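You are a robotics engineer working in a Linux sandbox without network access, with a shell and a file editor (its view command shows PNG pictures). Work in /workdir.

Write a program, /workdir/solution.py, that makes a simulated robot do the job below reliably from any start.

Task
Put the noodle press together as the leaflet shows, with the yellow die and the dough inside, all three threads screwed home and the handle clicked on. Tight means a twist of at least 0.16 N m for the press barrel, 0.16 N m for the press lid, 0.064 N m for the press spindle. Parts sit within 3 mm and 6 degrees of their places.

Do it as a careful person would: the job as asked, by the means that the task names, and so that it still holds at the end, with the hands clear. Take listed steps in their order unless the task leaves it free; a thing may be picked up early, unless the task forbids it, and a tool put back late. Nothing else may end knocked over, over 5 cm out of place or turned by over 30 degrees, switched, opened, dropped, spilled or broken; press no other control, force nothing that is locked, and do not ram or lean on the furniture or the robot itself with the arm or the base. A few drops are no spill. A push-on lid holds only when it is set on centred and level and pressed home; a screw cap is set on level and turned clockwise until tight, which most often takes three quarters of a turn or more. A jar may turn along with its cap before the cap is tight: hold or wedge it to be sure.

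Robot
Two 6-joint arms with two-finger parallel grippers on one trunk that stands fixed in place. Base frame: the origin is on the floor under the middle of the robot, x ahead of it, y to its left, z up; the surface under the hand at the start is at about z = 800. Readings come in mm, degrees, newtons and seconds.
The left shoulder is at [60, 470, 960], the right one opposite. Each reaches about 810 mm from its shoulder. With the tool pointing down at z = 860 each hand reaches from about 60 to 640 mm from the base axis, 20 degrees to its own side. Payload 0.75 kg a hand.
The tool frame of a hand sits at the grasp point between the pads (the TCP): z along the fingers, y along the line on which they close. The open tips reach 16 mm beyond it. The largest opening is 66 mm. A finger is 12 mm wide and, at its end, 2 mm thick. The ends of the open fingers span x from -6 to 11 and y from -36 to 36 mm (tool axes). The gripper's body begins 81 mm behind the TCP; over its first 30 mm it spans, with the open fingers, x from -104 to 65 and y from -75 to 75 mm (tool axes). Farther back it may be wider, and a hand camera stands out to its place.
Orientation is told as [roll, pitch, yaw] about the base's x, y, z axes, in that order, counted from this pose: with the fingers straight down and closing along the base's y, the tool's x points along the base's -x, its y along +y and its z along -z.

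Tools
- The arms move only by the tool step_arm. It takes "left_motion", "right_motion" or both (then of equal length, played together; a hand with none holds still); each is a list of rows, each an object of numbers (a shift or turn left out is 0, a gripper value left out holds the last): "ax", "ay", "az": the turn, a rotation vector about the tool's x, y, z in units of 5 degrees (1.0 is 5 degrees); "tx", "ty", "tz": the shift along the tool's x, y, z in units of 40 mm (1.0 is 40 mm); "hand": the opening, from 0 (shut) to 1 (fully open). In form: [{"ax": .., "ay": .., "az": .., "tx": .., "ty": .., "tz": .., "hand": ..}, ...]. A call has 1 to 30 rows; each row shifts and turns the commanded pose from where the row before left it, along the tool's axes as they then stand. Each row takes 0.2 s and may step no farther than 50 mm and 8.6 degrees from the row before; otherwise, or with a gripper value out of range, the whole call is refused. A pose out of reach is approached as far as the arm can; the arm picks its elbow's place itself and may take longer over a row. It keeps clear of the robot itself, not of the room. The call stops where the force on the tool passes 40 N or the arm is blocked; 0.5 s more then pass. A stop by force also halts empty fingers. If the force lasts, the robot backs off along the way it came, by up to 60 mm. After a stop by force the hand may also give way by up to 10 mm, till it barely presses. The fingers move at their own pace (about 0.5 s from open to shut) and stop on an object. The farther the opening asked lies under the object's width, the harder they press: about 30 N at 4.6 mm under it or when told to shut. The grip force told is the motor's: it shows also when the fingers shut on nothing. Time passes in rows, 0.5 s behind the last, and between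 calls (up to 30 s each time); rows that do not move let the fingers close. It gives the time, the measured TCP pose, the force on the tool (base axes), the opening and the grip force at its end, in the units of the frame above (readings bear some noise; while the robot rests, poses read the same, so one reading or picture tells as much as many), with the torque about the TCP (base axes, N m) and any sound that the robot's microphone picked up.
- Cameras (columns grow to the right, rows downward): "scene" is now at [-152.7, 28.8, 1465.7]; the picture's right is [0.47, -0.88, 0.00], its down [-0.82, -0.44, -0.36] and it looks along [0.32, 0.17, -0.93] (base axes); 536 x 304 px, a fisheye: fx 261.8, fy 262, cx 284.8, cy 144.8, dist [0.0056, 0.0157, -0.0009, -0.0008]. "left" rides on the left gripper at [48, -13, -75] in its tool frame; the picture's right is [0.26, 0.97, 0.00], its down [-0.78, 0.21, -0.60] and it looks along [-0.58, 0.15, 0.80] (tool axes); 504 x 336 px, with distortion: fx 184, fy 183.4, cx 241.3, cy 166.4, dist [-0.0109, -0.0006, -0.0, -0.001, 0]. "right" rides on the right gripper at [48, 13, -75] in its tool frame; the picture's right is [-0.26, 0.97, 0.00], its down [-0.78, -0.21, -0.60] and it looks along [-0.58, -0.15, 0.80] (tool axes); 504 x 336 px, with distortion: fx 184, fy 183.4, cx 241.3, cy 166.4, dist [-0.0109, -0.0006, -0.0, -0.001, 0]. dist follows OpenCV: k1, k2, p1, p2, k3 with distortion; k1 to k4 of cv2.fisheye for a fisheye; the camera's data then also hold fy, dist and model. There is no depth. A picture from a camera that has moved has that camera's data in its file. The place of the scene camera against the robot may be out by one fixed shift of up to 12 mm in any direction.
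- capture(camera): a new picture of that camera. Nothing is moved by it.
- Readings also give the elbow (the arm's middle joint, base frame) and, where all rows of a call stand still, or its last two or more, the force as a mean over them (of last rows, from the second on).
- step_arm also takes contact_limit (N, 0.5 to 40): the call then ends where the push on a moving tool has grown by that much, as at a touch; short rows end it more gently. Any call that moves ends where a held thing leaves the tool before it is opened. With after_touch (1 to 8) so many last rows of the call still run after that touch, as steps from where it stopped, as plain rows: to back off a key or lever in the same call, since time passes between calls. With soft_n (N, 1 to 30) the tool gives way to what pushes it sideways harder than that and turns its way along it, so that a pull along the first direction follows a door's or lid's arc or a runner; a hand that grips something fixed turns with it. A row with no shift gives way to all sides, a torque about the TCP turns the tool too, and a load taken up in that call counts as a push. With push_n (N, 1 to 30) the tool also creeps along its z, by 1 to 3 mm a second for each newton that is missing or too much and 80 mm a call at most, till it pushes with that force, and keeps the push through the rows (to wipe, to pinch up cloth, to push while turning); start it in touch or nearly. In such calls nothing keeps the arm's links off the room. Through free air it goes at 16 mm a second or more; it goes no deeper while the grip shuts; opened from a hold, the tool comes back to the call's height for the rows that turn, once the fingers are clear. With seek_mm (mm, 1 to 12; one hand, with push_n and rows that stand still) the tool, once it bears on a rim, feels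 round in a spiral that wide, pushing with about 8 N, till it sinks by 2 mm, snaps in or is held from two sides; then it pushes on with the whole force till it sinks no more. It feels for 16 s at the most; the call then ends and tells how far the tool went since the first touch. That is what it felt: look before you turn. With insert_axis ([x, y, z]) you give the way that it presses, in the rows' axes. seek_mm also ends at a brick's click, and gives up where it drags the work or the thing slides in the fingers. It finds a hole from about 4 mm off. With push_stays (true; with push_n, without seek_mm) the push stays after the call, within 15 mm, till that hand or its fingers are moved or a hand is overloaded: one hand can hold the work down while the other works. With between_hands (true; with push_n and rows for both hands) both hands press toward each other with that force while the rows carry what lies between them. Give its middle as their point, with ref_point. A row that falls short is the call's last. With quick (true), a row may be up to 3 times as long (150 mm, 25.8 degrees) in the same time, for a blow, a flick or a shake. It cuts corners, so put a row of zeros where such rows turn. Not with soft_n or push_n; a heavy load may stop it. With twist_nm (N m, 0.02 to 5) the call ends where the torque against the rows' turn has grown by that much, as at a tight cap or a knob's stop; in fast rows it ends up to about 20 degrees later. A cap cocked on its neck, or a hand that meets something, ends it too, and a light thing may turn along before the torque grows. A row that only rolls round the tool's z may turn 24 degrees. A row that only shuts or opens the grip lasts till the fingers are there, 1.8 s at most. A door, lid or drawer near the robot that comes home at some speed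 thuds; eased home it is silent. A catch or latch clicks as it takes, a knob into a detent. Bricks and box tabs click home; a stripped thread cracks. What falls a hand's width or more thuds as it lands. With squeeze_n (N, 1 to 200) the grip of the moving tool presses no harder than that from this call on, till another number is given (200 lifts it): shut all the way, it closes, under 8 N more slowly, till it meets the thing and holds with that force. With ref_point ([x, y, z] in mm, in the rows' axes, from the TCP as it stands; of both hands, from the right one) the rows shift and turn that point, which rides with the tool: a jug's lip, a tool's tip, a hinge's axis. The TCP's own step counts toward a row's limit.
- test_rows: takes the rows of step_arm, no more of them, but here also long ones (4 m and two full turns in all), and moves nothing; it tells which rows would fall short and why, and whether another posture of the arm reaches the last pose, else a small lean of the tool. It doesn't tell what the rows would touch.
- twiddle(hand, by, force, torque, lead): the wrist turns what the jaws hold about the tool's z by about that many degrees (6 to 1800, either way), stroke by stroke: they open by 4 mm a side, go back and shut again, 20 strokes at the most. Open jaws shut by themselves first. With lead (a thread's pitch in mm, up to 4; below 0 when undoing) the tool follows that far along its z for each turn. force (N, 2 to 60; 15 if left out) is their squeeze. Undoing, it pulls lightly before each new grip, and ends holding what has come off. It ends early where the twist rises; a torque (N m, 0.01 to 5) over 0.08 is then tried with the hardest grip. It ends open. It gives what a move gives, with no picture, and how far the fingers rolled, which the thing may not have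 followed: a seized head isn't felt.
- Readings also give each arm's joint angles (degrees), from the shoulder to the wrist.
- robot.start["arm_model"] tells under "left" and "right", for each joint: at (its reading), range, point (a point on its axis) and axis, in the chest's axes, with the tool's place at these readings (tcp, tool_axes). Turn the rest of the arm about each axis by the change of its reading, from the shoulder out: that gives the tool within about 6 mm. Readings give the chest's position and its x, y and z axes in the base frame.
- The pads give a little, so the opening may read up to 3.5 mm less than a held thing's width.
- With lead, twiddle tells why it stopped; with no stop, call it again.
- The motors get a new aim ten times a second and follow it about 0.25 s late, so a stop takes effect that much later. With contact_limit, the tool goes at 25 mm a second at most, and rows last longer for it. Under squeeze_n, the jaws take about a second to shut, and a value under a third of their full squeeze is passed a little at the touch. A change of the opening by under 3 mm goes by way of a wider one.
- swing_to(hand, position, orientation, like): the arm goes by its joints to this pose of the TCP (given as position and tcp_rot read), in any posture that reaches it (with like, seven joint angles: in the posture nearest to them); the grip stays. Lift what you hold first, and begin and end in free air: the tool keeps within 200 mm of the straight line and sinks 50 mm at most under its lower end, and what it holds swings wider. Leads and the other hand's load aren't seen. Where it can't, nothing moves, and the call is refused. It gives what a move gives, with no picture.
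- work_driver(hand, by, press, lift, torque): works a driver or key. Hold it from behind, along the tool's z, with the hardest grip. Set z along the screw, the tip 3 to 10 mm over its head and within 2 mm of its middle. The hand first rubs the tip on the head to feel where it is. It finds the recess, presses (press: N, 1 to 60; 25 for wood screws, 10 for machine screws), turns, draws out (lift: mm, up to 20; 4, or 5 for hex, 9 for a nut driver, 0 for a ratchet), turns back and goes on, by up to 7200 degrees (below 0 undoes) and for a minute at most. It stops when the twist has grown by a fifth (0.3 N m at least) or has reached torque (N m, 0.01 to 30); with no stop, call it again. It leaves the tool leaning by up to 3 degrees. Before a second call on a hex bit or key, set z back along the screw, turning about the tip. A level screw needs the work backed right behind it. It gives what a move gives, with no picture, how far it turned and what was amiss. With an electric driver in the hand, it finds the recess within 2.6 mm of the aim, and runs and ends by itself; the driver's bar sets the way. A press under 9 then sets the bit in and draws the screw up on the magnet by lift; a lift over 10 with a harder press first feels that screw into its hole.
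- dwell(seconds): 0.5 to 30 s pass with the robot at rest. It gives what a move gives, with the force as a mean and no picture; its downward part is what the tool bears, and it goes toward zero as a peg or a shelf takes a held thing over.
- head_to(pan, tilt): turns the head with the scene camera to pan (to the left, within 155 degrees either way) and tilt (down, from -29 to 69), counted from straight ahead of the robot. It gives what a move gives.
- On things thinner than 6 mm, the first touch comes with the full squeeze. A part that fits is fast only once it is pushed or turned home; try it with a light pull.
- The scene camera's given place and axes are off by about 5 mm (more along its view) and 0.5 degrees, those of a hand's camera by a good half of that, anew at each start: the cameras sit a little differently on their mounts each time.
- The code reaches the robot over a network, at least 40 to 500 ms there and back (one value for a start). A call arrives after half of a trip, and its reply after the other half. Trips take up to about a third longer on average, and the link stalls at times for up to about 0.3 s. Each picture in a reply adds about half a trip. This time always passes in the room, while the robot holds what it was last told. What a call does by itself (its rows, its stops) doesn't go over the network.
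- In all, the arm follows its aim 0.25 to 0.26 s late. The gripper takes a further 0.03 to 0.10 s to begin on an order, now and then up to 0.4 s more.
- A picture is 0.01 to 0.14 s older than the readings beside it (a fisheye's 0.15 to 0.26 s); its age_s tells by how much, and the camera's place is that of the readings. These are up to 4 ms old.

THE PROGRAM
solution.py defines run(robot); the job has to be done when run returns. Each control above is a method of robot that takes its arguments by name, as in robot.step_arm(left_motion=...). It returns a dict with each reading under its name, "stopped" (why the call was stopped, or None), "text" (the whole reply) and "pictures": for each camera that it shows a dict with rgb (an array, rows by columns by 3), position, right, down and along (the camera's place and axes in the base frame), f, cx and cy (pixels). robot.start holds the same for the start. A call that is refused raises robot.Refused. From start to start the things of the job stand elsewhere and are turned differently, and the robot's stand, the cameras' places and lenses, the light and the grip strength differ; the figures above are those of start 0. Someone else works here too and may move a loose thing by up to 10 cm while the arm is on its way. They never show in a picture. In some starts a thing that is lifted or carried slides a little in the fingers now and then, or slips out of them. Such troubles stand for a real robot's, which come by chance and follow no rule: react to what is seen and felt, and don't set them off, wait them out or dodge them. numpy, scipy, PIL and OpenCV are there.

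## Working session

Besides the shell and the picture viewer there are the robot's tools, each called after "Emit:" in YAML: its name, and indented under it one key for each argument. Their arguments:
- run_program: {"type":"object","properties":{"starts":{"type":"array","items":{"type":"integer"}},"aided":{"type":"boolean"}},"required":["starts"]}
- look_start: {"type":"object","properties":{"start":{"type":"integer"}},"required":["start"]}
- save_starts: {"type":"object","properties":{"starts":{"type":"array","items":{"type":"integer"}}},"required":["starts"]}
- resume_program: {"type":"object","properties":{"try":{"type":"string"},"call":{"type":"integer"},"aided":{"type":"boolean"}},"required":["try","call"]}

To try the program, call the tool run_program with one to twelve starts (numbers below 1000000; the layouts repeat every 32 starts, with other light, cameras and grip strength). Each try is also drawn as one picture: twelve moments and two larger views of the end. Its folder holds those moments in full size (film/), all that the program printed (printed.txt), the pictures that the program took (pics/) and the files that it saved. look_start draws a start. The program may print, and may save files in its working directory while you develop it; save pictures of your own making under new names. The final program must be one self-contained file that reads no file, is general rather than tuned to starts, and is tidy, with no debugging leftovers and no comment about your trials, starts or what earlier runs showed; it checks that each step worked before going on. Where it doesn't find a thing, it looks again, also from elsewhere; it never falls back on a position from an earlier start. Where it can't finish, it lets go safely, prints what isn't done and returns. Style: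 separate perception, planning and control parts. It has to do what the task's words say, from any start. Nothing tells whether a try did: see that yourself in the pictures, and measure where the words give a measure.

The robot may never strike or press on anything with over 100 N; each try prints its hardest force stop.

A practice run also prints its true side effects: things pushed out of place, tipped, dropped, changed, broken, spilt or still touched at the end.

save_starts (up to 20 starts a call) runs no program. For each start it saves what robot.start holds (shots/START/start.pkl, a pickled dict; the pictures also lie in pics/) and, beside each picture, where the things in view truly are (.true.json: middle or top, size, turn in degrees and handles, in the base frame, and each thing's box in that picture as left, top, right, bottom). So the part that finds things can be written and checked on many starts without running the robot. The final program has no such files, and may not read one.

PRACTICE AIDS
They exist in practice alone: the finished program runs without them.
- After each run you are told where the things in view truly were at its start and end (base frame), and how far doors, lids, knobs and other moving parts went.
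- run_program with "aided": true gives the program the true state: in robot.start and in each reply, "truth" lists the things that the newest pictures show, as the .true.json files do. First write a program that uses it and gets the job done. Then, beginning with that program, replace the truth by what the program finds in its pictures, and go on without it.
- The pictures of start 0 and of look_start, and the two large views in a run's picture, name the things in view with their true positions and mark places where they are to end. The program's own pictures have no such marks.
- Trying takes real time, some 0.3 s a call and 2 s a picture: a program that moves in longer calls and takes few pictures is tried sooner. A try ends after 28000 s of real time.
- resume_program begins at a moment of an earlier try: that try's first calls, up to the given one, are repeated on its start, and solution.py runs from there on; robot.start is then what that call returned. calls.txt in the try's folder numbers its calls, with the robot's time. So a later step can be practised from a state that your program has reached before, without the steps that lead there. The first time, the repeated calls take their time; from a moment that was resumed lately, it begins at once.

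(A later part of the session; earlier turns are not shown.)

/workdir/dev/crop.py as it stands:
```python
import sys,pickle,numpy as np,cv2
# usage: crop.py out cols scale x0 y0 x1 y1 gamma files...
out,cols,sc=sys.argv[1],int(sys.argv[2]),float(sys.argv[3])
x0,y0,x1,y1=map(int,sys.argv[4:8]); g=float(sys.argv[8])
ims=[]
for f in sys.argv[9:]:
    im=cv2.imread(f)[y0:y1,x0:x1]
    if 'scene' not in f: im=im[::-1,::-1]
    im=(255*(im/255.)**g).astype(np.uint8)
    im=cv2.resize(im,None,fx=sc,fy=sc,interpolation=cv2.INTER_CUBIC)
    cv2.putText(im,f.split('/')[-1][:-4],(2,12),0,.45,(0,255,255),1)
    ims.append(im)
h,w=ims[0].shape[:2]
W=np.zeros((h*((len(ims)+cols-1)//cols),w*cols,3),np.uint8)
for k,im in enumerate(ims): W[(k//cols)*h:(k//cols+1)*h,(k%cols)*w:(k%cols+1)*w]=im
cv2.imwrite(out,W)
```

View /workdir/dev/m.png

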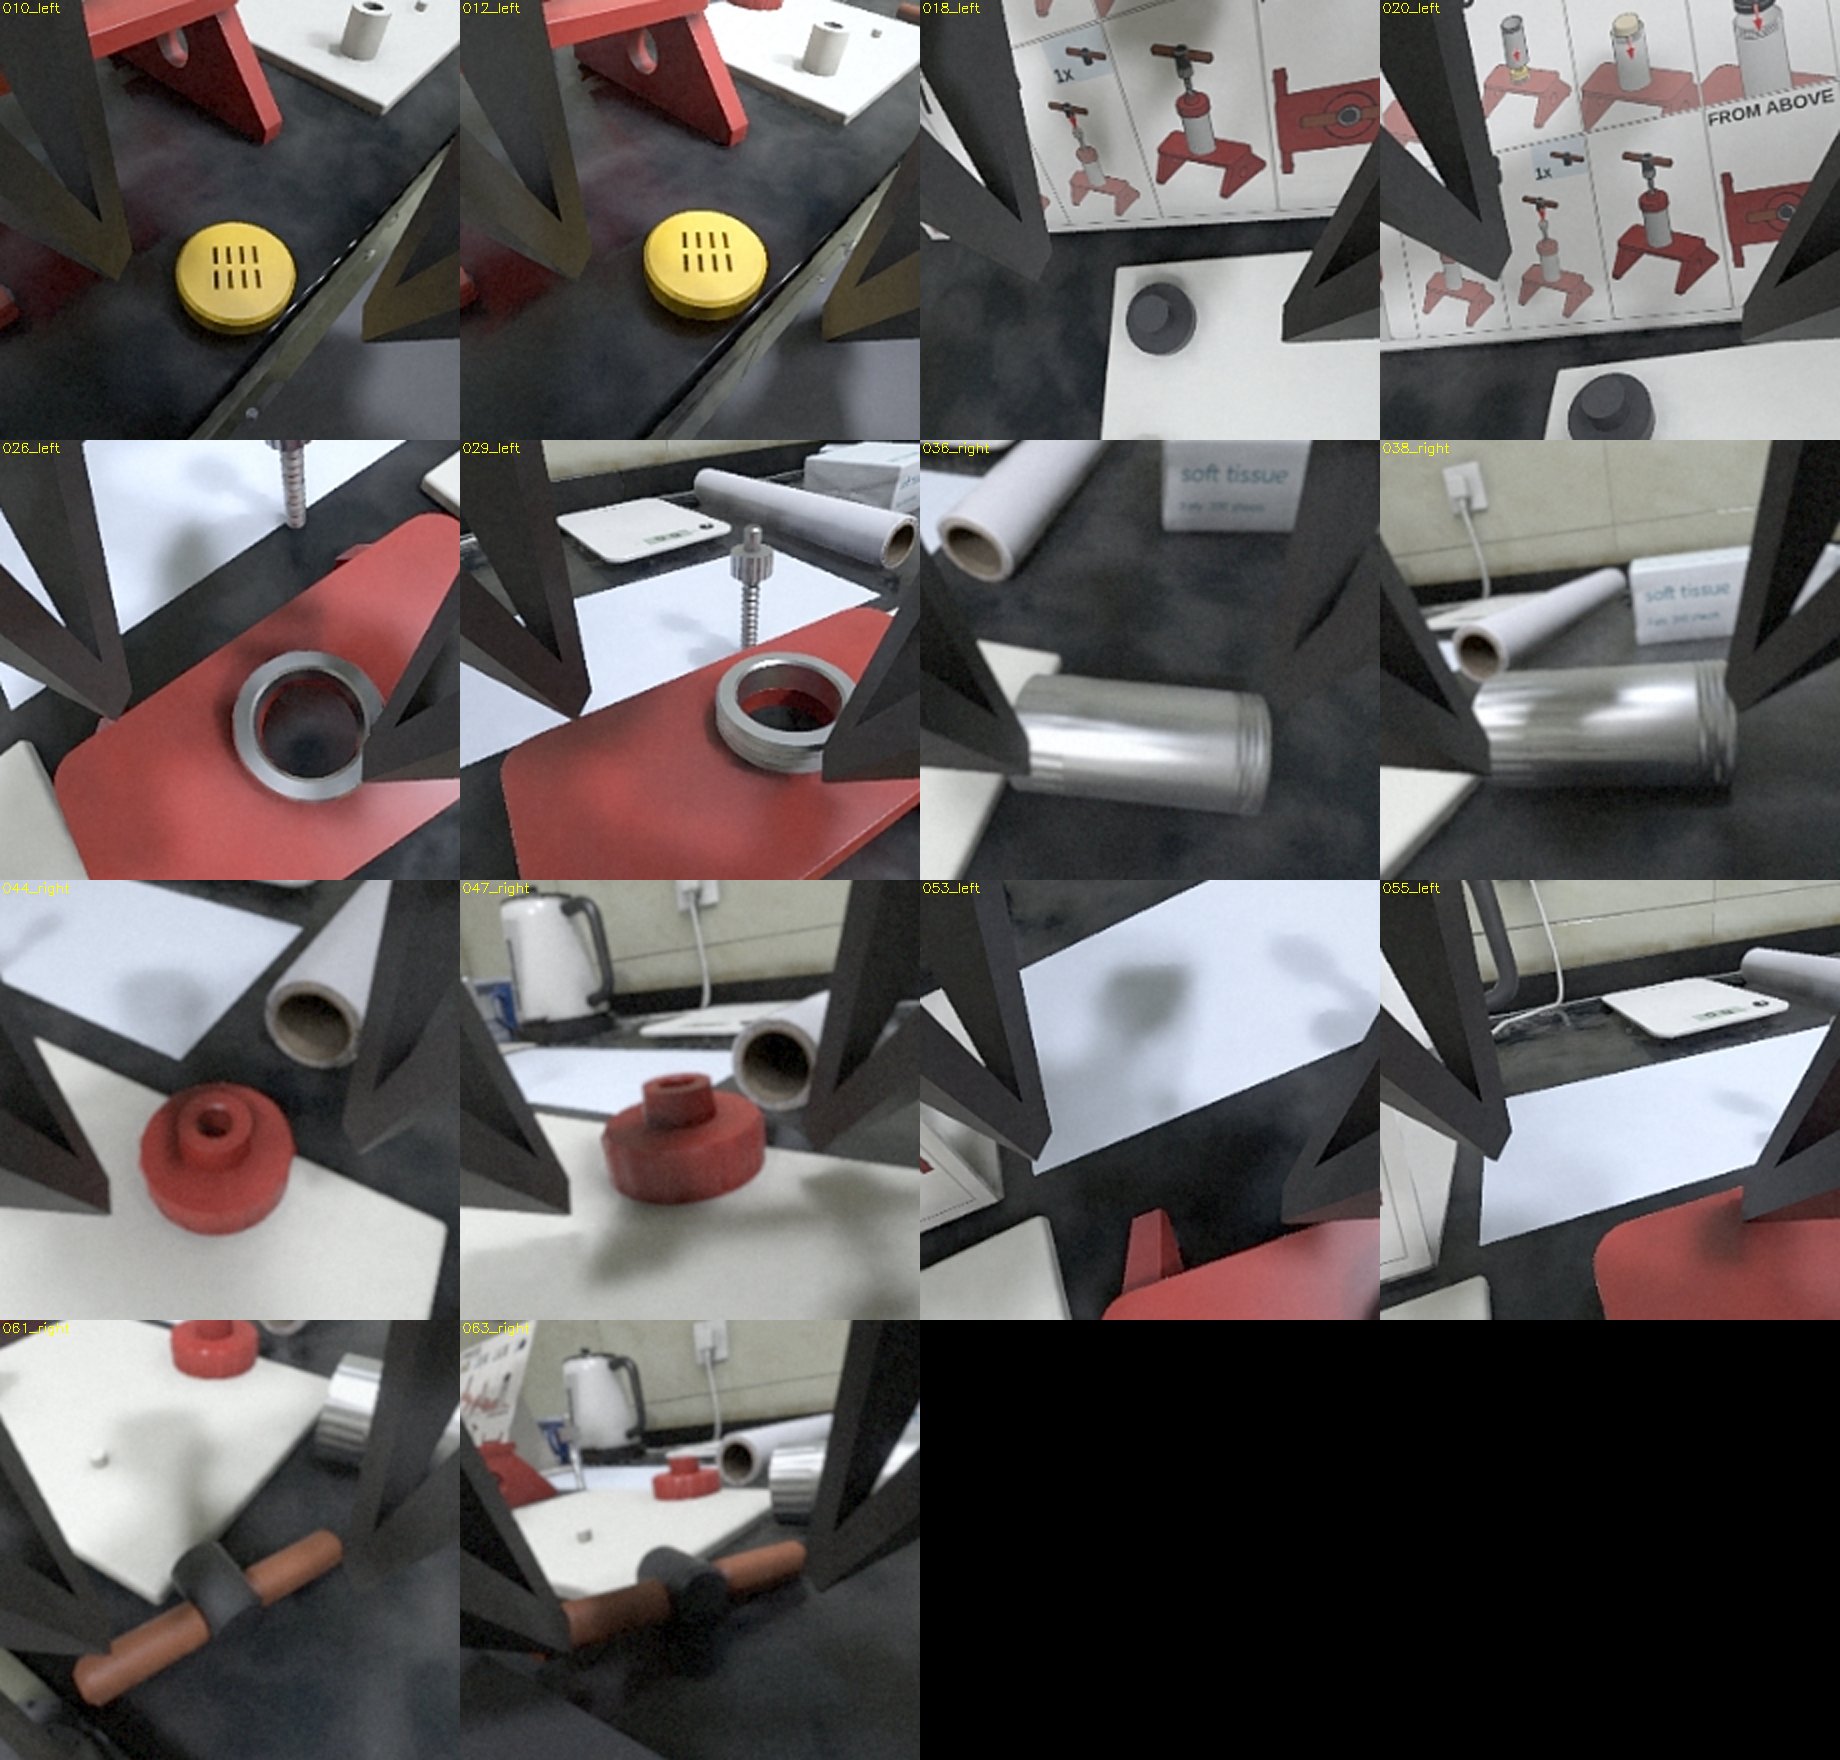

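```bash
cd /workdir; which gcc cc g++ clang
cat > dev/dl.py <<'E'
"""dev helpers"""
import numpy as np, os, sys, time, pickle
from scipy.spatial.transform import Rotation as Rot
np.set_printoptions(precision=1,suppress=True,linewidth=160)
R0=np.diag([-1.,1,-1])
def rpy(a): return Rot.from_euler('xyz',a,degrees=True).as_matrix()@R0
def torpy(R): return Rot.from_matrix(R@R0).as_euler('xyz',degrees=True)
def rv(v): return Rot.from_rotvec(v,degrees=True).as_matrix()
def vr(R): return Rot.from_matrix(R).as_rotvec(degrees=True)
def Rz(a): return rv([0,0,a])
def Ry(a): return rv([0,a,0])
SG={'left':-1,'right':1}
SH={'left':np.array([60,470,960.]),'right':np.array([60,-470,960.])}
L1,L2,L3,OFF=305.9,300.,199.7,11.27
LO=np.array([-175,-104,2,-175,-105,-175.]);HI=np.array([175,70,178,175,126,175.])
def fk(h,q):
    s=SG[h];A=Rz(s*q[0]);e=SH[h]+A@Ry(q[1]+OFF)[:,2]*L1;B=A@Ry(q[1]+q[2]);w=e+B[:,2]*L2
    R=B@Rz(s*q[3])@Ry(q[4])@Rz(s*q[5]);return w+R[:,2]*L3,R
def ik(h,p,R):
    s=SG[h];w=p-R[:,2]*L3-SH[h];d=np.linalg.norm(w)
    if d>L1+L2-1: return None
    a=np.degrees(np.arctan2(w[1],w[0]));el=np.degrees(np.arctan2(np.hypot(w[0],w[1]),w[2]))
    q2=el-np.degrees(np.arccos((L1**2+d*d-L2**2)/(2*L1*d)))-OFF
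    q3=180-np.degrees(np.arccos((L1**2+L2**2-d*d)/(2*L1*L2)))+OFF
    M=(Rz(a)@Ry(q2+q3)).T@R
    q5=np.degrees(np.arccos(np.clip(M[2,2],-1,1)));q4=np.degrees(np.arctan2(M[1,2],M[0,2]));q6=np.degrees(np.arctan2(M[2,1],-M[2,0]))
    if abs(q4)>90: q4-=180*np.sign(q4);q5=-q5;q6-=180*np.sign(q6)
    q=np.array([s*a,q2,q3,s*q4,q5,s*q6])
    return q if (q>LO+1).all() and (q<HI-1).all() else None
def mkrows(p,R,p2,R2,mm=40,deg=8,n=1):
    w=vr(R.T@R2)
    n=int(max(n,np.ceil(np.linalg.norm(p2-p)/mm),np.ceil(np.linalg.norm(w)/deg)))
    out=[]
    for i in range(n):
        d=R.T@(p2-p)/n/40
        out.append(dict(tx=d[0],ty=d[1],tz=d[2],ax=w[0]/n/5,ay=w[1]/n/5,az=w[2]/n/5))
        R=R@rv(w/n)
    return [{k:float(v) for k,v in r.items()} for r in out]
def tilted(heading,tilt,spin=0):
    return Rz(heading)@Ry(-tilt)@R0@Rz(spin)
class Dev:
    def __init__(s,robot):
        s.r=robot; s.s=dict(robot.start); s.log=[]; s.f=open('log.txt','w',buffering=1)
        s.cmd={h:s.pose(h) for h in('left','right')}
        s.truth={}; s.note(robot.start)
    def p(s,*a): print(*a,file=s.f)
    def note(s,rep):
        for t in rep.get('truth',[]) or []:
            s.truth[t['name']]=t
    def pose(s,h): return np.array(s.s[h+'_position'],float),rpy(s.s[h+'_tcp_rot'])
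    def q(s,h): return np.delete(np.array(s.s[h+'_joint angles']),2)
    def upd(s,rep,h=None,tag=''):
        s.s.update(rep); s.note(rep)
        if h: s.p(tag,h,'t',rep['t'],'p',rep[h+'_position'],'r',rep[h+'_tcp_rot'],'F',rep[h+'_ft_force'],'T',rep[h+'_ft_torque'],'o',rep[h+'_opening'],rep[h+'_finger_force'],'stop:',rep['stopped'],
            {k:v for k,v in rep.items() if not k.startswith(('left_','right_','chest','head','left j','right j')) and k not in('text','t','stopped','pictures','truth')} or '')
        return rep
    def play(s,h,rows,end,tag,**kw):
        for i in range(0,len(rows),30):
            rep=s.upd(s.r.step_arm(**{h+'_motion':rows[i:i+30]},**kw),h,tag)
            bad=rep['stopped'] or any('out of reach' in k for k in rep)
            if bad: break
        s.cmd[h]=s.pose(h) if bad else end
        return rep
    def go(s,h,p,R=None,mm=40,deg=8,hand=None,n=1,extra=0,**kw):
        p0,Ra=s.cmd[h]; R=Ra if R is None else R; p=np.array(p,float)
        rows=mkrows(p0,Ra,p,R,mm,deg,n)+[{'tz':0.0} for _ in range(extra)]
        if hand is not None: rows[0]['hand']=hand
        return s.play(h,rows,(p,R),'go %s'%p,**kw)
    def goj(s,h,p,R,extra=0):
        p=np.array(p,float);q1=ik(h,p,R)
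        if q1 is None: s.p('no ik',h,p,torpy(R)); return None
        p0,Ra=s.cmd[h];q0=ik(h,p0,Ra)
        if q0 is None: q0=s.q(h)
        n=int(max(1,np.abs(q1-q0).max()/6,np.linalg.norm(p-p0)/35));rows=[]
        for i in range(1,n+1):
            a,B=fk(h,q0+(q1-q0)*i/n);rows+=mkrows(p0,Ra,a,B,48,8.5);p0,Ra=a,B
        return s.play(h,rows+[{'tz':0.0}]*extra,(p,R),'goj %s'%p)
    def grip(s,h,v,**kw):
        return s.upd(s.r.step_arm(**{h+'_motion':[{'hand':v}]},**kw),h,'grip')
    def cap(s,c,tag=''):
        rep=s.r.capture(camera=c); s.note(rep)
        s.log.append(dict(cam=c,tag=tag,pic=rep['pictures'][c],truth=rep.get('truth'),cmd=dict(s.cmd),state={k:v for k,v in s.s.items() if k not in('pictures','truth','text')}))
        return rep['pictures'][c]
    def save(s): pickle.dump(s.log,open('log.pkl','wb'))
    def heading(s,h,p): 
        return np.degrees(np.arctan2(p[1]-SH[h][1],p[0]-60))
    def c(s,n): return np.array(s.truth[n]['centre'],float)
E
cat > dev/t1.py <<'E'
from dl import *
for s in range(0,32,5):
    d=pickle.load(open(f'../shots/{s}/start.pkl','rb'))
    for h in('left','right'):
        q=np.delete(d['arm_model'][h]['at'],2);p,R=fk(h,q)
        print(s,h,p-d[h+'_position'],vr(R.T@rpy(d[h+'_tcp_rot'])),ik(h,p,R)-q,d['chest position'],d['pictures'][h]['f'],d['pictures'][h]['cx'],d['pictures'][h]['cy'],R.T@(d['pictures'][h]['position']-p), d['pictures']['scene']['position'])
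E
cd dev; python3 t1.py; cd ..
cat > solution.py <<'E'
import sys; sys.path.insert(0,'/workdir/dev')
from dl import *
def run(robot):
    d=Dev(robot); h='left'; T0=time.time()
    d.goj('right',[330,-470,1080],tilted(0,0))
    c=d.c('noodle press stand'); c[2]=875; hd=d.heading(h,c)
    R=tilted(hd,0); p=c+[0,0,90]
    d.goj(h,p,R,extra=2)
    d.p(robot.test_rows(left_motion=[{'tz':-0.1}])['text'])
    d.p(robot.test_rows(left_motion=[{'tz':-10}])['text'])
    # small steps in each direction
    for ax in range(3):
        for sg in (1,-1):
            for k in range(7):
                q=d.cmd[h][0].copy(); q+=R[:,ax]*2*sg
                d.s.update(robot.step_arm(left_motion=mkrows(*d.cmd[h],q,R)+[{'tz':0.}]*1)); d.cmd[h]=(q,R)
                d.p('step',ax,sg,R.T@(q-p),R.T@(d.pose(h)[0]-p),vr(R.T@d.pose(h)[1]),'dq',ik(h,*d.pose(h))-ik(h,q,R),'F',R.T@d.s['left_ft_force'])
    d.p('real',time.time()-T0,d.s['t'])
    # views of the stand
    for tl,far,sp,dh in [(0,70,0,0),(0,110,0,0),(0,110,60,0),(0,110,120,0),(0,110,170,0),(0,110,-60,0),(0,110,-120,0),(0,160,0,0),(20,130,0,0),(40,130,0,0),(30,130,0,40),(30,130,0,-30),(50,130,0,20),(-15,110,0,0),(0,110,0,0)]:
        R=tilted(hd+dh,tl,sp)
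        if d.goj(h,c-R@np.array([-15,0,far]),R,extra=2): d.cap(h,'stand')
    d.p('real',time.time()-T0,d.s['t'])
    d.save()
E
```

```text
0 left [0.1 0.  0.1] [-0.  -0.1 -0. ] [-0. -0.  0.  0. -0. -0.] [-0.0, 0.0, 960.2] 184.0 241.3 166.4 [ 47.8 -12.6 -74.7] [-152.7   28.8 1465.7]
0 right [0.3 0.  0. ] [ 0.  -0.1  0. ] [0. 0. 0. 0. 0. 0.] [-0.0, 0.0, 960.2] 184.0 241.3 166.4 [ 48.3  12.5 -74.5] [-152.7   28.8 1465.7]
5 left [-0.  -0.   0.2] [ 0. -0. -0.] [ 0. -0.  0. -0. -0. -0.] [-0.0, 0.1, 960.0] 184.0 241.3 166.4 [ 48.5 -12.  -74.8] [-103.5  -17.  1527.6]
5 right [ 0.2 -0.2 -0.1] [-0.  -0.1  0.1] [ 0. -0.  0. -0. -0.  0.] [-0.0, 0.1, 960.0] 184.0 241.3 166.4 [ 47.9  13.3 -74.7] [-103.5  -17.  1527.6]
10 left [0.1 0.1 0.2] [ 0. -0. -0.] [-0.  0. -0. -0.  0. -0.] [-0.0, -0.1, 960.2] 184.0 241.3 166.4 [ 46.2 -12.3 -71.7] [-148.1   17.9 1465.7]
10 right [0.1 0.2 0.1] [-0.  -0.   0.1] [ 0.  0.  0.  0. -0. -0.] [-0.0, -0.1, 960.2] 184.0 241.3 166.4 [ 48.5  12.9 -74.7] [-148.1   17.9 1465.7]
15 left [-0.  -0.   0.1] [-0.  -0.1 -0. ] [ 0.  0. -0. -0.  0.  0.] [0.2, -0.2, 960.0] 184.0 241.3 166.4 [ 48.8 -13.  -74.7] [-108.2  -26.8 1518.9]
15 right [ 0.1  0.3 -0.1] [ 0. -0.  0.] [ 0. -0.  0. -0. -0.  0.] [0.2, -0.2, 960.0] 184.0 241.3 166.4 [ 48.9  12.9 -74.6] [-108.2  -26.8 1518.9]
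20 left [ 0.  -0.2  0. ] [-0. -0. -0.] [-0. -0.  0. -0.  0.  0.] [0.0, -0.2, 960.0] 184.0 241.3 166.4 [ 47.7 -12.8 -74.7] [-119.1  -15.2 1493.3]
20 right [0.1 0.4 0. ] [ 0.  -0.   0.1] [-0.  0. -0.  0. -0.  0.] [0.0, -0.2, 960.0] 184.0 241.3 166.4 [ 48.2  12.  -74.7] [-119.1  -15.2 1493.3]
25 left [-0.1 -0.2 -0. ] [ 0.  -0.  -0.1] [-0.  0. -0. -0.  0. -0.] [-0.1, 0.2, 960.1] 184.0 241.3 166.4 [ 48.9 -12.9 -74.7] [-108.7  -10.7 1510.6]
25 right [ 0.1  0.2 -0.1] [-0.  -0.   0.1] [ 0.  0.  0. -0. -0.  0.] [-0.1, 0.2, 960.1] 184.0 241.3 166.4 [ 47.2  12.4 -73. ] [-108.7  -10.7 1510.6]
30 left [ 0.3 -0.1  0. ] [ 0.   0.  -0.1] [ 0.  0. -0. -0.  0.  0.] [0.1, 0.1, 960.1] 184.0 241.3 166.4 [ 48.  -12.5 -74.8] [-111.5   22.  1508.6]
30 right [ 0.1  0.2 -0.1] [-0.  -0.1  0. ] [-0.  0. -0.  0.  0.  0.] [0.1, 0.1, 960.1] 184.0 241.3 166.4 [ 48.2  12.3 -74.8] [-111.5   22.  1508.6]
which: no gcc in (/usr/local/sbin:/usr/local/bin:/usr/sbin:/usr/bin:/sbin:/bin)
which: no cc in (/usr/local/sbin:/usr/local/bin:/usr/sbin:/usr/bin:/sbin:/bin)
which: no g++ in (/usr/local/sbin:/usr/local/bin:/usr/sbin:/usr/bin:/sbin:/bin)
which: no clang in (/usr/local/sbin:/usr/local/bin:/usr/sbin:/usr/bin:/sbin:/bin)
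```

Emit:
run_program:
  starts: [9,3]
  aided: true

```text
start 9: the program ran to its end; ended at 102 s after 77 calls; force stops 0; side effects: none; picture: runs/006_start9/film.png
truly, at the start (base frame, mm): noodle press stand middle [335.0, 120.0, 841.0], turned -90.0 degrees; yellow noodle die middle [216.0, 126.0, 808.0], turned 136.0 degrees; dough log middle [210.0, 257.0, 825.0], turned -31.0 degrees; press piston middle [374.0, 436.0, 822.0], turned -164.0 degrees; press barrel middle [380.0, -312.0, 825.0], turned -172.0 degrees; press lid middle [405.0, -160.0, 825.0], turned 171.0 degrees; press spindle middle [448.0, 47.0, 846.0], turned -133.0 degrees; press handle middle [252.0, -273.0, 812.0], turned -21.0 degrees; white draining board middle [329.0, -137.0, 820.0], turned -88.0 degrees; blue noodle die middle [284.0, 280.0, 818.0], turned -86.0 degrees; white draining board middle [324.0, 358.0, 805.0], turned -86.0 degrees; large folded baking paper sheet middle [532.0, 75.0, 800.0], its own corners [[453.0, -105.0, 800.0], [453.0, -105.0, 800.0], [452.0, 255.0, 800.0], [452.0, 255.0, 800.0]], 52% lying open; green noodle die middle [274.0, 429.0, 818.0], turned -86.0 degrees
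truly, at the end (base frame, mm): noodle press stand middle [335.0, 120.0, 841.0], turned -90.0 degrees; yellow noodle die middle [216.0, 126.0, 808.0], turned 136.0 degrees; dough log middle [210.0, 257.0, 825.0], turned -31.0 degrees; press piston middle [374.0, 436.0, 822.0], turned -164.0 degrees; press barrel middle [380.0, -312.0, 825.0], turned -172.0 degrees; press lid middle [405.0, -160.0, 825.0], turned 171.0 degrees; press spindle middle [448.0, 47.0, 846.0], turned -133.0 degrees; press handle middle [252.0, -273.0, 812.0], turned -21.0 degrees; blue noodle die middle [284.0, 280.0, 818.0], turned -86.0 degrees; large folded baking paper sheet middle [532.0, 75.0, 800.0], its own corners [[453.0, -105.0, 800.0], [453.0, -105.0, 800.0], [452.0, 255.0, 800.0], [452.0, 255.0, 800.0]], 52% lying open; white draining board middle [324.0, 358.0, 805.0], turned -86.0 degrees; white draining board middle [329.0, -137.0, 820.0], turned -88.0 degrees; green noodle die middle [274.0, 429.0, 818.0], turned -86.0 degrees; kettle switch middle [653.0, 283.0, 838.0], turned to 0.0 degrees (shut 0.0, open 14.0); noodle press leaflet middle [540.0, 485.0, 933.0], turned -90.0 degrees; full tissue pack middle [661.0, -346.0, 836.0]
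truly, parts that move: kettle switch turns from 0 (shut) to 14 (open) degrees: 0 at the start, 0 to 0 on the way, 0 at the end; kitchen scale tare button slides from 0 (shut) to 2 (open) mm: -0 at the start, -0 to -0 on the way, -0 at the end

start 3: the program ran to its end; ended at 135 s after 77 calls; force stops 0; side effects: none; picture: runs/006_start3/film.png
truly, at the start (base frame, mm): noodle press stand middle [343.0, 161.0, 841.0], turned -99.0 degrees; yellow noodle die middle [233.0, 456.0, 818.0], turned 126.0 degrees; dough log middle [372.0, 347.0, 835.0], turned -60.0 degrees; press piston middle [216.0, 225.0, 812.0], turned -168.0 degrees; press barrel middle [406.0, -36.0, 860.0], turned -33.0 degrees; press lid middle [297.0, -210.0, 825.0], turned 40.0 degrees; press spindle middle [498.0, 187.0, 846.0], turned -5.0 degrees; press handle middle [215.0, 37.0, 816.0], turned 104.0 degrees; blue noodle die middle [266.0, 382.0, 818.0], turned -88.0 degrees; white draining board middle [308.0, 459.0, 805.0], turned -88.0 degrees; green noodle die middle [260.0, 532.0, 818.0], turned -88.0 degrees; noodle press leaflet middle [540.0, 535.0, 933.0], turned -90.0 degrees; carton flap middle [702.0, -490.0, 824.0], turned to 0.0 degrees (shut 0.0, open 170.0); full tissue pack middle [661.0, -296.0, 836.0]; large folded baking paper sheet middle [532.0, 125.0, 800.0], its own corners [[453.0, -55.0, 800.0], [453.0, -55.0, 800.0], [452.0, 305.0, 800.0], [452.0, 305.0, 800.0]], 52% lying open; kettle lid middle [751.0, 385.0, 1015.0], turned to -0.0 degrees (shut 0.0, open 82.0)
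truly, at the end (base frame, mm): noodle press stand middle [343.0, 161.0, 841.0], turned -99.0 degrees; yellow noodle die middle [233.0, 456.0, 818.0], turned 126.0 degrees; dough log middle [372.0, 347.0, 835.0], turned -60.0 degrees; press piston middle [216.0, 225.0, 812.0], turned -168.0 degrees; press barrel middle [406.0, -36.0, 860.0], turned -33.0 degrees; press lid middle [297.0, -210.0, 825.0], turned 40.0 degrees; press handle middle [215.0, 37.0, 816.0], turned 104.0 degrees; large folded baking paper sheet middle [532.0, 125.0, 800.0], its own corners [[453.0, -55.0, 800.0], [453.0, -55.0, 800.0], [452.0, 305.0, 800.0], [452.0, 305.0, 800.0]], 52% lying open; blue noodle die middle [266.0, 382.0, 818.0], turned -88.0 degrees; white draining board middle [345.0, -102.0, 820.0], turned -89.0 degrees; white draining board middle [308.0, 459.0, 805.0], turned -88.0 degrees; kettle switch middle [653.0, 333.0, 838.0], turned to 0.0 degrees (shut 0.0, open 14.0); green noodle die middle [260.0, 532.0, 818.0], turned -88.0 degrees; kitchen scale tare button middle [677.0, -9.0, 819.0], slid to -0.0 (shut 0.0, open 2.0); noodle press leaflet middle [540.0, 535.0, 933.0], turned -90.0 degrees; full tissue pack middle [661.0, -296.0, 836.0]
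truly, parts that move: carton flap turns from 0 (shut) to 170 (open) degrees: 0 at the start, 0 to 0 on the way, 0 at the end; kettle lid turns from 0 (shut) to 82 (open) degrees: -0 at the start, -0 to -0 on the way, -0 at the end; kettle switch turns from 0 (shut) to 14 (open) degrees: 0 at the start, 0 to 0 on the way, 0 at the end; kitchen scale tare button slides from 0 (shut) to 2 (open) mm: -0 at the start, -0 to -0 on the way, -0 at the end
```

```bash
cd /workdir/runs; ls; cut -c1-210 006_start9/log.txt | head -56; grep real 006*/log.txt
```

```text
002_start1
004_start0
005_start22
005_start9
006_start3
006_start9
goj [ 330. -470. 1080.] right t 2.8 p [331.0, -469.5, 1079.0] r [0.8, 0.6, 0.1] F [2.7, -0.2, 1.8] T [-0.04, 0.1, -0.01] o 66.0 0.1 stop: None 
goj [335. 120. 965.] left t 5.3 p [336.6, 119.4, 968.9] r [0.2, -0.3, -51.6] F [0.5, 0.1, 1.1] T [0.1, 0.02, 0.03] o 66.0 0.0 stop: None 
every row is in reach
left hand would fall short: row 1 (row 1: joint 5 at its end (1 is at the shoulder); short by 198.0 mm and 0.0 degrees; no clear posture reaches the last pose from here)
step 0 1 [ 2. -0.  0.] [ 0.   0.8 -2. ] [-0.2  0.  -0.1] dq [-0.   0.3 -0.8 -0.2  0.5  0.2] F [-1.9 -1.  -1. ]
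step 0 1 [ 4. -0.  0.] [2.6 0.8 1.7] [-0.2  0.5 -0.1] dq [-0.   0.7 -0.7 -0.2  0.5  0.2] F [-3.3  0.5 -1.5]
step 0 1 [ 6. -0.  0.] [4.4 0.5 3.8] [-0.2  0.9 -0. ] dq [ 0.   1.1 -0.9 -0.2  0.7  0.1] F [-4.7  0.4 -0.7]
step 0 1 [ 8. -0.  0.] [6.4 0.7 5.7] [-0.2  1.1 -0. ] dq [-0.   1.3 -0.8 -0.2  0.6  0.1] F [-5.2  0.4 -1. ]
step 0 1 [10. -0.  0.] [7.6 0.8 5.8] [-0.1  1.1 -0. ] dq [-0.1  1.4 -1.  -0.1  0.7  0. ] F [-5.  -0.3  0. ]
step 0 1 [12. -0.  0.] [9.9 0.9 6.1] [-0.1  1.1 -0. ] dq [-0.1  1.4 -0.9 -0.1  0.6 -0. ] F [-5.3 -0.5 -0.7]
step 0 1 [14. -0.  0.] [11.8  0.6  5.9] [-0.1  1.1 -0. ] dq [-0.   1.4 -0.9 -0.1  0.6  0. ] F [-5.   0.5 -0.1]
step 0 -1 [12. -0.  0.] [11.8  0.6  5.8] [-0.1  1.1 -0. ] dq [-0.   1.  -0.4 -0.1  0.5  0. ] F [-3.3 -0.5 -0.2]
step 0 -1 [10. -0.  0.] [11.7  0.6  5.6] [-0.1  1.  -0. ] dq [-0.   0.6  0.2 -0.1  0.2  0. ] F [0.  0.1 0.7]
step 0 -1 [ 8. -0.  0.] [9.8 0.6 3.3] [-0.1  0.6 -0. ] dq [-0.   0.2  0.4 -0.1  0.   0. ] F [ 3.4 -0.3  1.6]
step 0 -1 [ 6. -0.  0.] [7.2 0.7 0. ] [-0.1  0.1 -0. ] dq [-0.  -0.2  0.2 -0.1  0.   0. ] F [4.  0.2 0.9]
step 0 -1 [ 4. -0.  0.] [ 6.   0.6 -0.2] [-0.1  0.2 -0. ] dq [-0.  -0.3  0.3 -0.1  0.1  0. ] F [ 5.  -0.7  1.2]
step 0 -1 [ 2. -0.  0.] [ 3.3  0.7 -0.1] [-0.1  0.2 -0. ] dq [-0.  -0.1  0.2 -0.1  0.2  0. ] F [ 4.6 -0.1  1.4]
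step 0 -1 [0. 0. 0.] [ 1.6  0.5 -0.2] [-0.1  0.2 -0. ] dq [-0.  -0.2  0.2 -0.1  0.1  0. ] F [ 4.2 -0.4  1.1]
step 1 1 [0. 2. 0.] [ 1.3  0.9 -0.4] [-0.1  0.2  0.1] dq [ 0.2 -0.1  0.1 -0.1  0.2  0.1] F [4.5 0.1 1. ]
step 1 1 [0. 4. 0.] [ 1.2  2.8 -0.4] [-0.1  0.1  0.1] dq [ 0.2 -0.2  0.2 -0.1  0.1  0.2] F [ 4.7 -0.5  1. ]
step 1 1 [0. 6. 0.] [ 1.1  5.3 -0.6] [-0.1  0.2  0.1] dq [ 0.1 -0.1  0.  -0.1  0.3  0.1] F [ 4.3 -0.7  2. ]
step 1 1 [0. 8. 0.] [ 1.1  7.2 -0.7] [-0.1  0.1  0.1] dq [ 0.1 -0.2  0.1 -0.1  0.1  0.1] F [ 3.8 -0.6  0.9]
step 1 1 [ 0. 10.  0.] [ 1.1  9.6 -0.6] [-0.1  0.1  0.1] dq [ 0.1 -0.2  0.1 -0.1  0.1  0.1] F [ 2.  -0.8  0.7]
step 1 1 [ 0. 12.  0.] [ 0.9 11.1 -0.9] [-0.1  0.2  0.1] dq [ 0.2 -0.1 -0.  -0.1  0.3  0.1] F [ 3.7 -0.2  1. ]
step 1 1 [ 0. 14.  0.] [ 1.  12.8 -1. ] [-0.1  0.1  0.1] dq [ 0.2 -0.2  0.1 -0.1  0.2  0.2] F [2.3 0.5 0.4]
step 1 -1 [ 0. 12.  0.] [ 0.9 12.8 -1. ] [-0.1  0.1  0.1] dq [-0.1 -0.1  0.  -0.1  0.2 -0.1] F [ 2.8 -0.1  0.3]
step 1 -1 [ 0. 10.  0.] [ 0.7 11.9 -0.9] [-0.1  0.1 -0. ] dq [-0.2 -0.1 -0.  -0.1  0.2 -0.1] F [2.7 0.7 1.2]
step 1 -1 [0. 8. 0.] [ 0.7 10.1 -1. ] [-0.1  0.1 -0. ] dq [-0.2 -0.1 -0.  -0.1  0.2 -0.2] F [2.1 0.4 0.2]
step 1 -1 [0. 6. 0.] [ 0.6  8.1 -1. ] [-0.1  0.1 -0. ] dq [-0.2 -0.1 -0.1 -0.1  0.2 -0.2] F [ 1.9  1.1 -0.2]
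step 1 -1 [0. 4. 0.] [ 0.4  6.8 -0.8] [-0.1  0.1 -0. ] dq [-0.3 -0.  -0.1 -0.1  0.2 -0.3] F [ 1.8 -0.8  0.1]
step 1 -1 [0. 2. 0.] [ 0.5  3.8 -1.1] [-0.1  0.1 -0. ] dq [-0.2 -0.1 -0.1 -0.1  0.3 -0.1] F [ 1.7  0.6 -0.6]
step 1 -1 [-0. -0.  0.] [ 0.3  1.2 -0.9] [-0.1  0.1 -0. ] dq [-0.1 -0.  -0.1 -0.1  0.3 -0.1] F [ 0.2 -0.7  0. ]
step 2 1 [-0. -0.  2.] [-0.1  1.2 -0.8] [-0.1  0.  -0. ] dq [-0.1 -0.1 -0.4 -0.1  0.5 -0. ] F [ 0.7  0.1 -1.1]
step 2 1 [-0. -0.  4.] [-0.5  1.1 -0.5] [-0.1 -0.1 -0. ] dq [-0.1 -0.2 -0.6 -0.1  0.7 -0. ] F [ 0.   0.  -1.2]
step 2 1 [-0. -0.  6.] [-1.7  1.1  0.6] [-0.1 -0.3 -0. ] dq [-0.1 -0.1 -0.9 -0.1  0.7 -0. ] F [-0.6  0.1 -2.2]
step 2 1 [-0. -0.  8.] [-1.5  0.9  2.3] [-0.1 -0.3 -0. ] dq [-0.1 -0.2 -0.9 -0.1  0.7 -0. ] F [-1.1 -0.2 -2.5]
step 2 1 [-0. -0. 10.] [-1.1  0.9  4.5] [-0.1 -0.3 -0. ] dq [-0.1 -0.2 -0.7 -0.1  0.7 -0. ] F [-0.8  0.  -1.3]
step 2 1 [-0. -0. 12.] [-1.5  1.1  6.1] [-0.1 -0.3 -0. ] dq [-0.1 -0.2 -0.9 -0.1  0.8 -0. ] F [-1.   0.6 -2.2]
step 2 1 [-0. -0. 14.] [-0.8  0.7  8.2] [-0.1 -0.3 -0. ] dq [-0.1 -0.3 -0.7 -0.1  0.7  0. ] F [-0.7  0.1 -1.9]
step 2 -1 [-0. -0. 12.] [-0.8  0.8  8.9] [-0.1 -0.2 -0. ] dq [-0.1 -0.1 -0.4 -0.1  0.3  0. ] F [1.8 0.5 0.3]
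step 2 -1 [-0. -0. 10.] [-0.3  0.8  9. ] [-0.1 -0.1 -0. ] dq [-0.1 -0.1 -0.1 -0.1  0.1  0. ] F [2.2 0.4 0.6]
step 2 -1 [-0. -0.  8.] [0.8 0.8 8.9] [-0.1  0.3 -0. ] dq [-0.1  0.1  0.  -0.1  0.2  0. ] F [ 3.  -0.2  1.6]
step 2 -1 [-0. -0.  6.] [0.5 0.7 6.8] [-0.1  0.4 -0. ] dq [-0.   0.2 -0.2 -0.1  0.3  0. ] F [ 2.7 -0.4  1.2]
step 2 -1 [-0. -0.  4.] [1.  0.7 6.7] [-0.1  0.5 -0. ] dq [-0.   0.3  0.1 -0.1  0.1  0. ] F [3.7 0.1 1.7]
step 2 -1 [-0. -0.  2.] [0.7 0.6 4.7] [-0.1  0.6 -0. ] dq [-0.   0.4 -0.  -0.1  0.3  0. ] F [3.1 0.4 2. ]
step 2 -1 [-0. -0.  0.] [0.9 0.6 3.2] [ 0.   0.7 -0. ] dq [-0.1  0.4 -0.  -0.   0.3 -0. ] F [3.5 0.6 1.3]
real 48.15611147880554 47.0
goj [325.7 131.8 945. ] left t 48.2 p [327.4, 130.9, 939.1] r [0.1, 1.1, -51.8] F [3.4, -4.0, -0.3] T [0.07, 0.06, 0.0] o 66.0 0.0 stop: None 
goj [325.7 131.8 985. ] left t 49.5 p [325.0, 133.2, 973.8] r [0.0, 1.5, -51.8] F [-0.9, 0.4, -1.9] T [-0.1, -0.07, 0.04] o 66.0 0.1 stop: None 
goj [340.6 133.9 985. ] left t 52.5 p [338.5, 134.3, 984.9] r [0.0, 0.1, -112.1] F [-4.0, 2.9, -1.6] T [-0.04, -0.01, 0.01] o 66.0 0.0 stop: None 
goj [349.8 122.1 985. ] left t 55.4 p [348.7, 122.1, 984.8] r [0.2, 0.2, -171.8] F [-2.2, 3.6, -2.3] T [-0.06, -0.03, 0.01] o 66.0 0.1 stop: None 
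goj [346.2 110.  985. ] left t 58.1 p [347.0, 111.9, 986.0] r [-0.2, -0.2, 138.3] F [-2.7, 2.3, -1.6] T [-0.07, -0.1, -0.02] o 66.0 0.1 stop: None 
goj [320.2 117.9 985. ] left t 64.8 p [327.8, 115.3, 979.7] r [0.2, 0.8, -40.3] F [3.6, -5.0, 0.7] T [0.03, 0.08, 0.03] o 66.0 0.1 stop: None 
goj [320.2 117.9 985. ] left t 67.4 p [323.1, 116.5, 978.9] r [0.8, 0.3, 8.1] F [2.9, -3.1, 0.5] T [-0.1, -0.08, 0.0] o 66.0 0.1 stop: None 
goj [329.4 106.1 985. ] left t 70.3 p [329.4, 107.3, 985.2] r [-0.1, -0.1, 68.2] F [-3.1, 3.8, -0.9] T [-0.1, -0.03, 0.01] o 66.0 0.1 stop: None 
goj [ 325.7  131.8 1035. ] left t 75.4 p [324.7, 129.7, 1024.8] r [0.1, 1.5, -51.9] F [0.8, -0.3, -2.8] T [-0.08, -0.07, -0.01] o 66.0 0.1 stop: None 
006_start3/log.txt:real 61.6259024143219 64.2
006_start3/log.txt:real 124.0467643737793 133.7
006_start9/log.txt:real 48.15611147880554 47.0
006_start9/log.txt:real 105.33132934570312 101.5
```

```bash
cd /workdir/runs/006_start9; grep -c . log.txt; grep 'reach\|no ik' log.txt | cut -c1-50,140-330; ls pics/*left.png | tr '\n' ' '; python3 ../../dev/crop.py ../../dev/m.png 3 1.25 0 0 504 336 0.8 $(ls pics/*left.png | grep -v '000_' | sed -n '1p;3p;4p;5p;7p;9p;10p;11p;12p')
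```

```text
64
every row is in reach
left hand would fall short: row 1 (row 1: joint 5 aches the last pose from here)
pics/000_left.png pics/056_left.png pics/058_left.png pics/061_left.png pics/063_left.png pics/066_left.png pics/070_left.png pics/073_left.png pics/076_left.png pics/078_left.png pics/080_left.png pics/083_left.png pics/086_left.png pics/089_left.png pics/091_left.png pics/094_left.png 
```

View /workdir/dev/m.png

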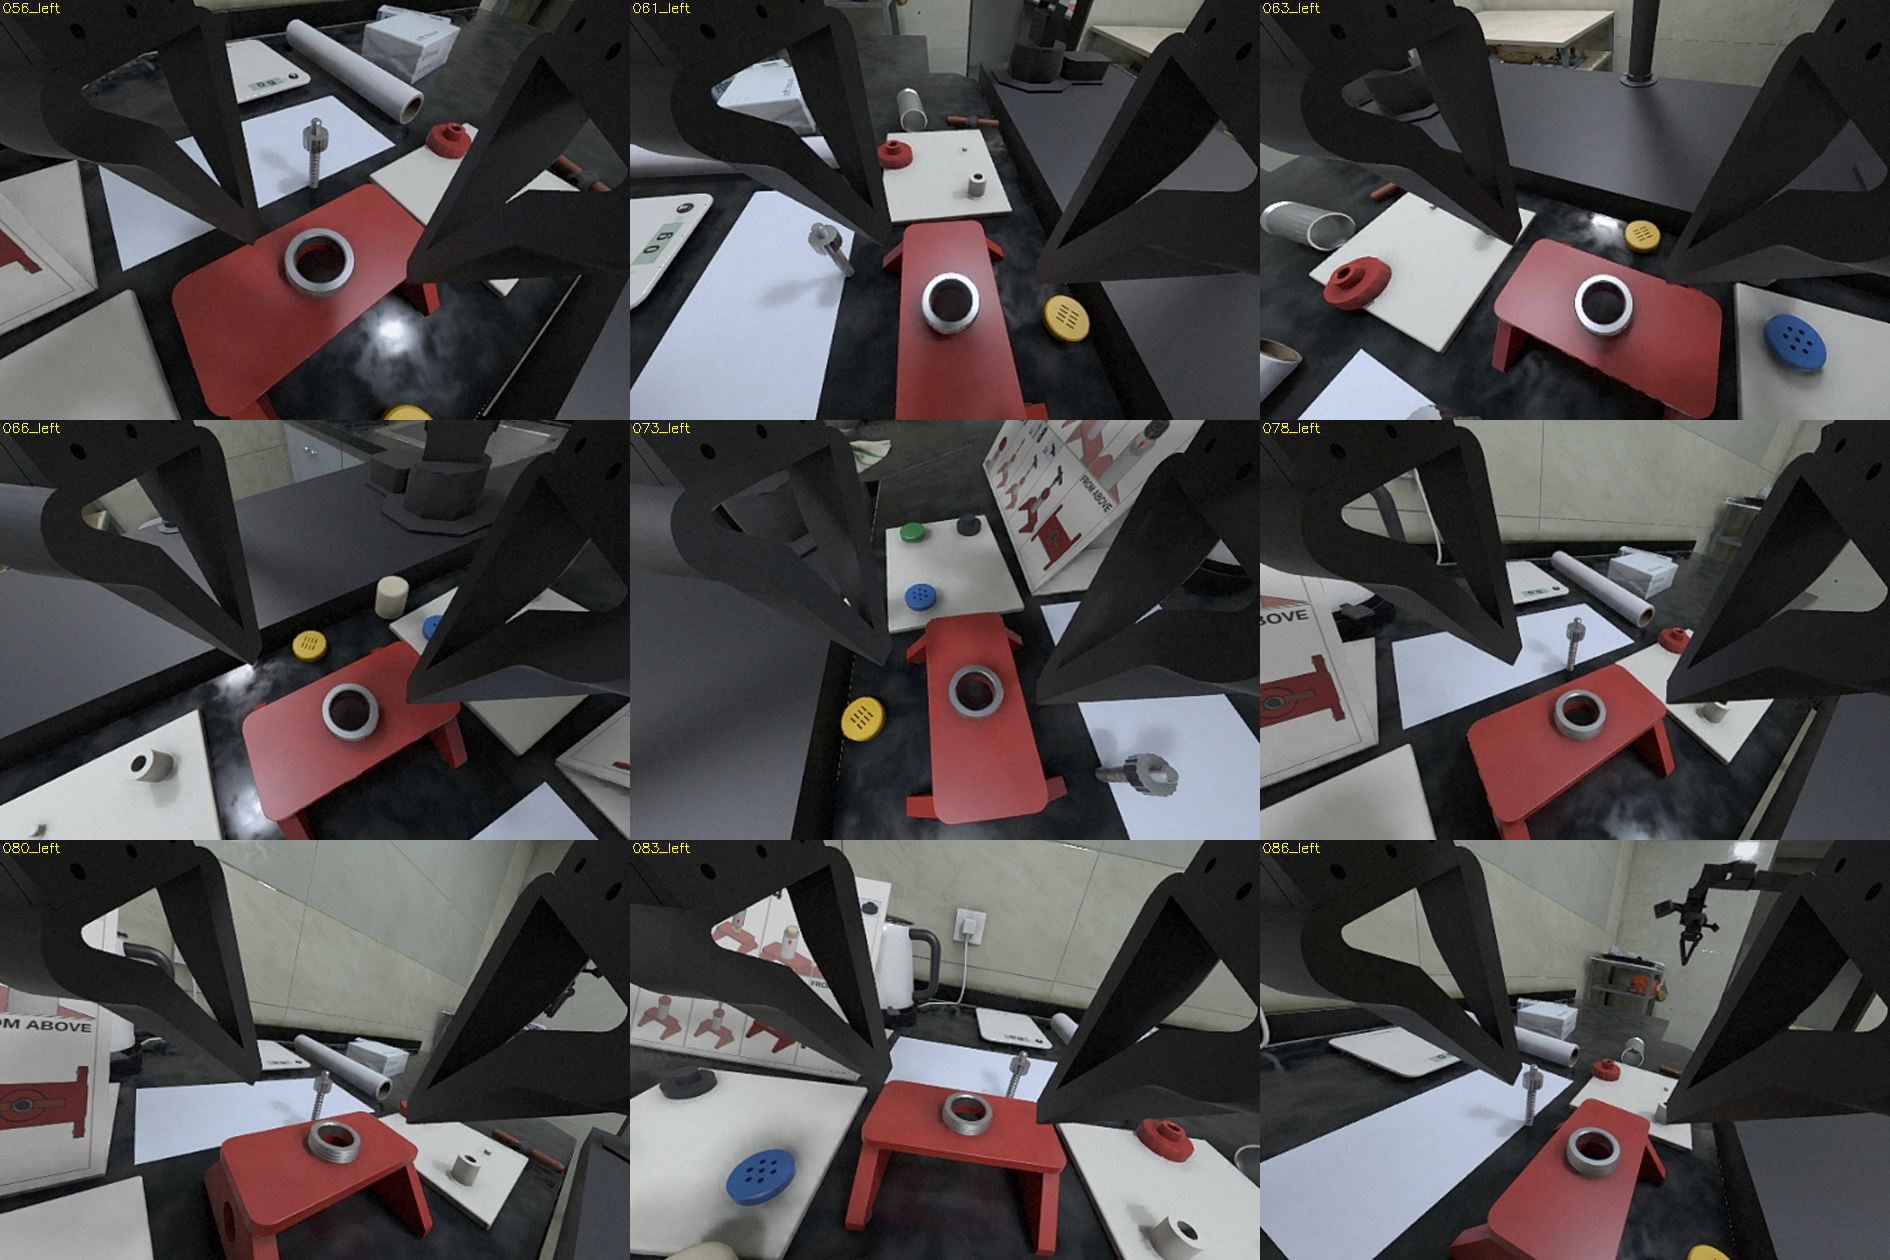

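```bash
cd /workdir/dev; cat > geo0.py <<'E'
"""first look: manual model overlay + bundle fit of the stand"""
from dl import *
import cv2
from scipy.ndimage import map_coordinates
from scipy.optimize import least_squares
def cam_of(pic): 
    R=np.array([pic['right'],pic['down'],pic['along']]).T
    U,_,V=np.linalg.svd(R); return np.array(pic['position'],float),U@V
def proj(pic,X):
    x=X[:,0]/X[:,2];y=X[:,1]/X[:,2];k1,k2,p1,p2,k3=pic['dist'];r=x*x+y*y;g=1+k1*r+k2*r*r+k3*r**3
    return np.c_[pic['f']*(x*g+2*p1*x*y+p2*(r+2*x*x))+pic['cx'],pic['fy']*(y*g+p1*(r+2*y*y)+2*p2*x*y)+pic['cy']]
def circ(r,z,n=60):
    a=np.linspace(0,2*np.pi,n,endpoint=False);return np.c_[r*np.cos(a),r*np.sin(a),np.full(n,z)],np.c_[-np.sin(a),np.cos(a),0*a]
def seg(a,b,n):
    a=np.array(a,float);b=np.array(b,float);t=(np.arange(n)+.5)/n
    return a+np.outer(t,b-a),np.tile((b-a)/np.linalg.norm(b-a),(n,1))
def stand(g):
    L,W,zt,ro,ri,zr=g
    o=[circ(ro,zr),circ(ri,zr)]
    for s in(1,-1): o+=[seg([-L+14,s*W,zt],[L-14,s*W,zt],40),seg([s*L,-W+14,zt],[s*L,W-14,zt],20)]
    return np.vstack([a for a,b in o]),np.vstack([b for a,b in o])
if __name__=='__main__':
    log=pickle.load(open('../runs/006_start9/log.pkl','rb'))
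    ims=[]
    for k in (0,2,3,6,9,10):
        e=log[k];pic=e['pic'];p,R=cam_of(pic)
        P,T=stand([85,40,70,23,17,82]);Pw=P@Rz(-90).T+[335,120,800]
        uv=proj(pic,(Pw-p)@R);im=cv2.resize(pic['rgb'],None,fx=2,fy=2,interpolation=cv2.INTER_CUBIC)
        for u,v in uv: cv2.circle(im,(int(u*2+1),int(v*2+1)),1,(0,255,0),-1)
        ims.append(im[0:480,180:820])
    cv2.imwrite('m.png',np.vstack([np.hstack(ims[:3]),np.hstack(ims[3:])])[...,::-1])
E
python3 geo0.py
```

```text
(no output)
```

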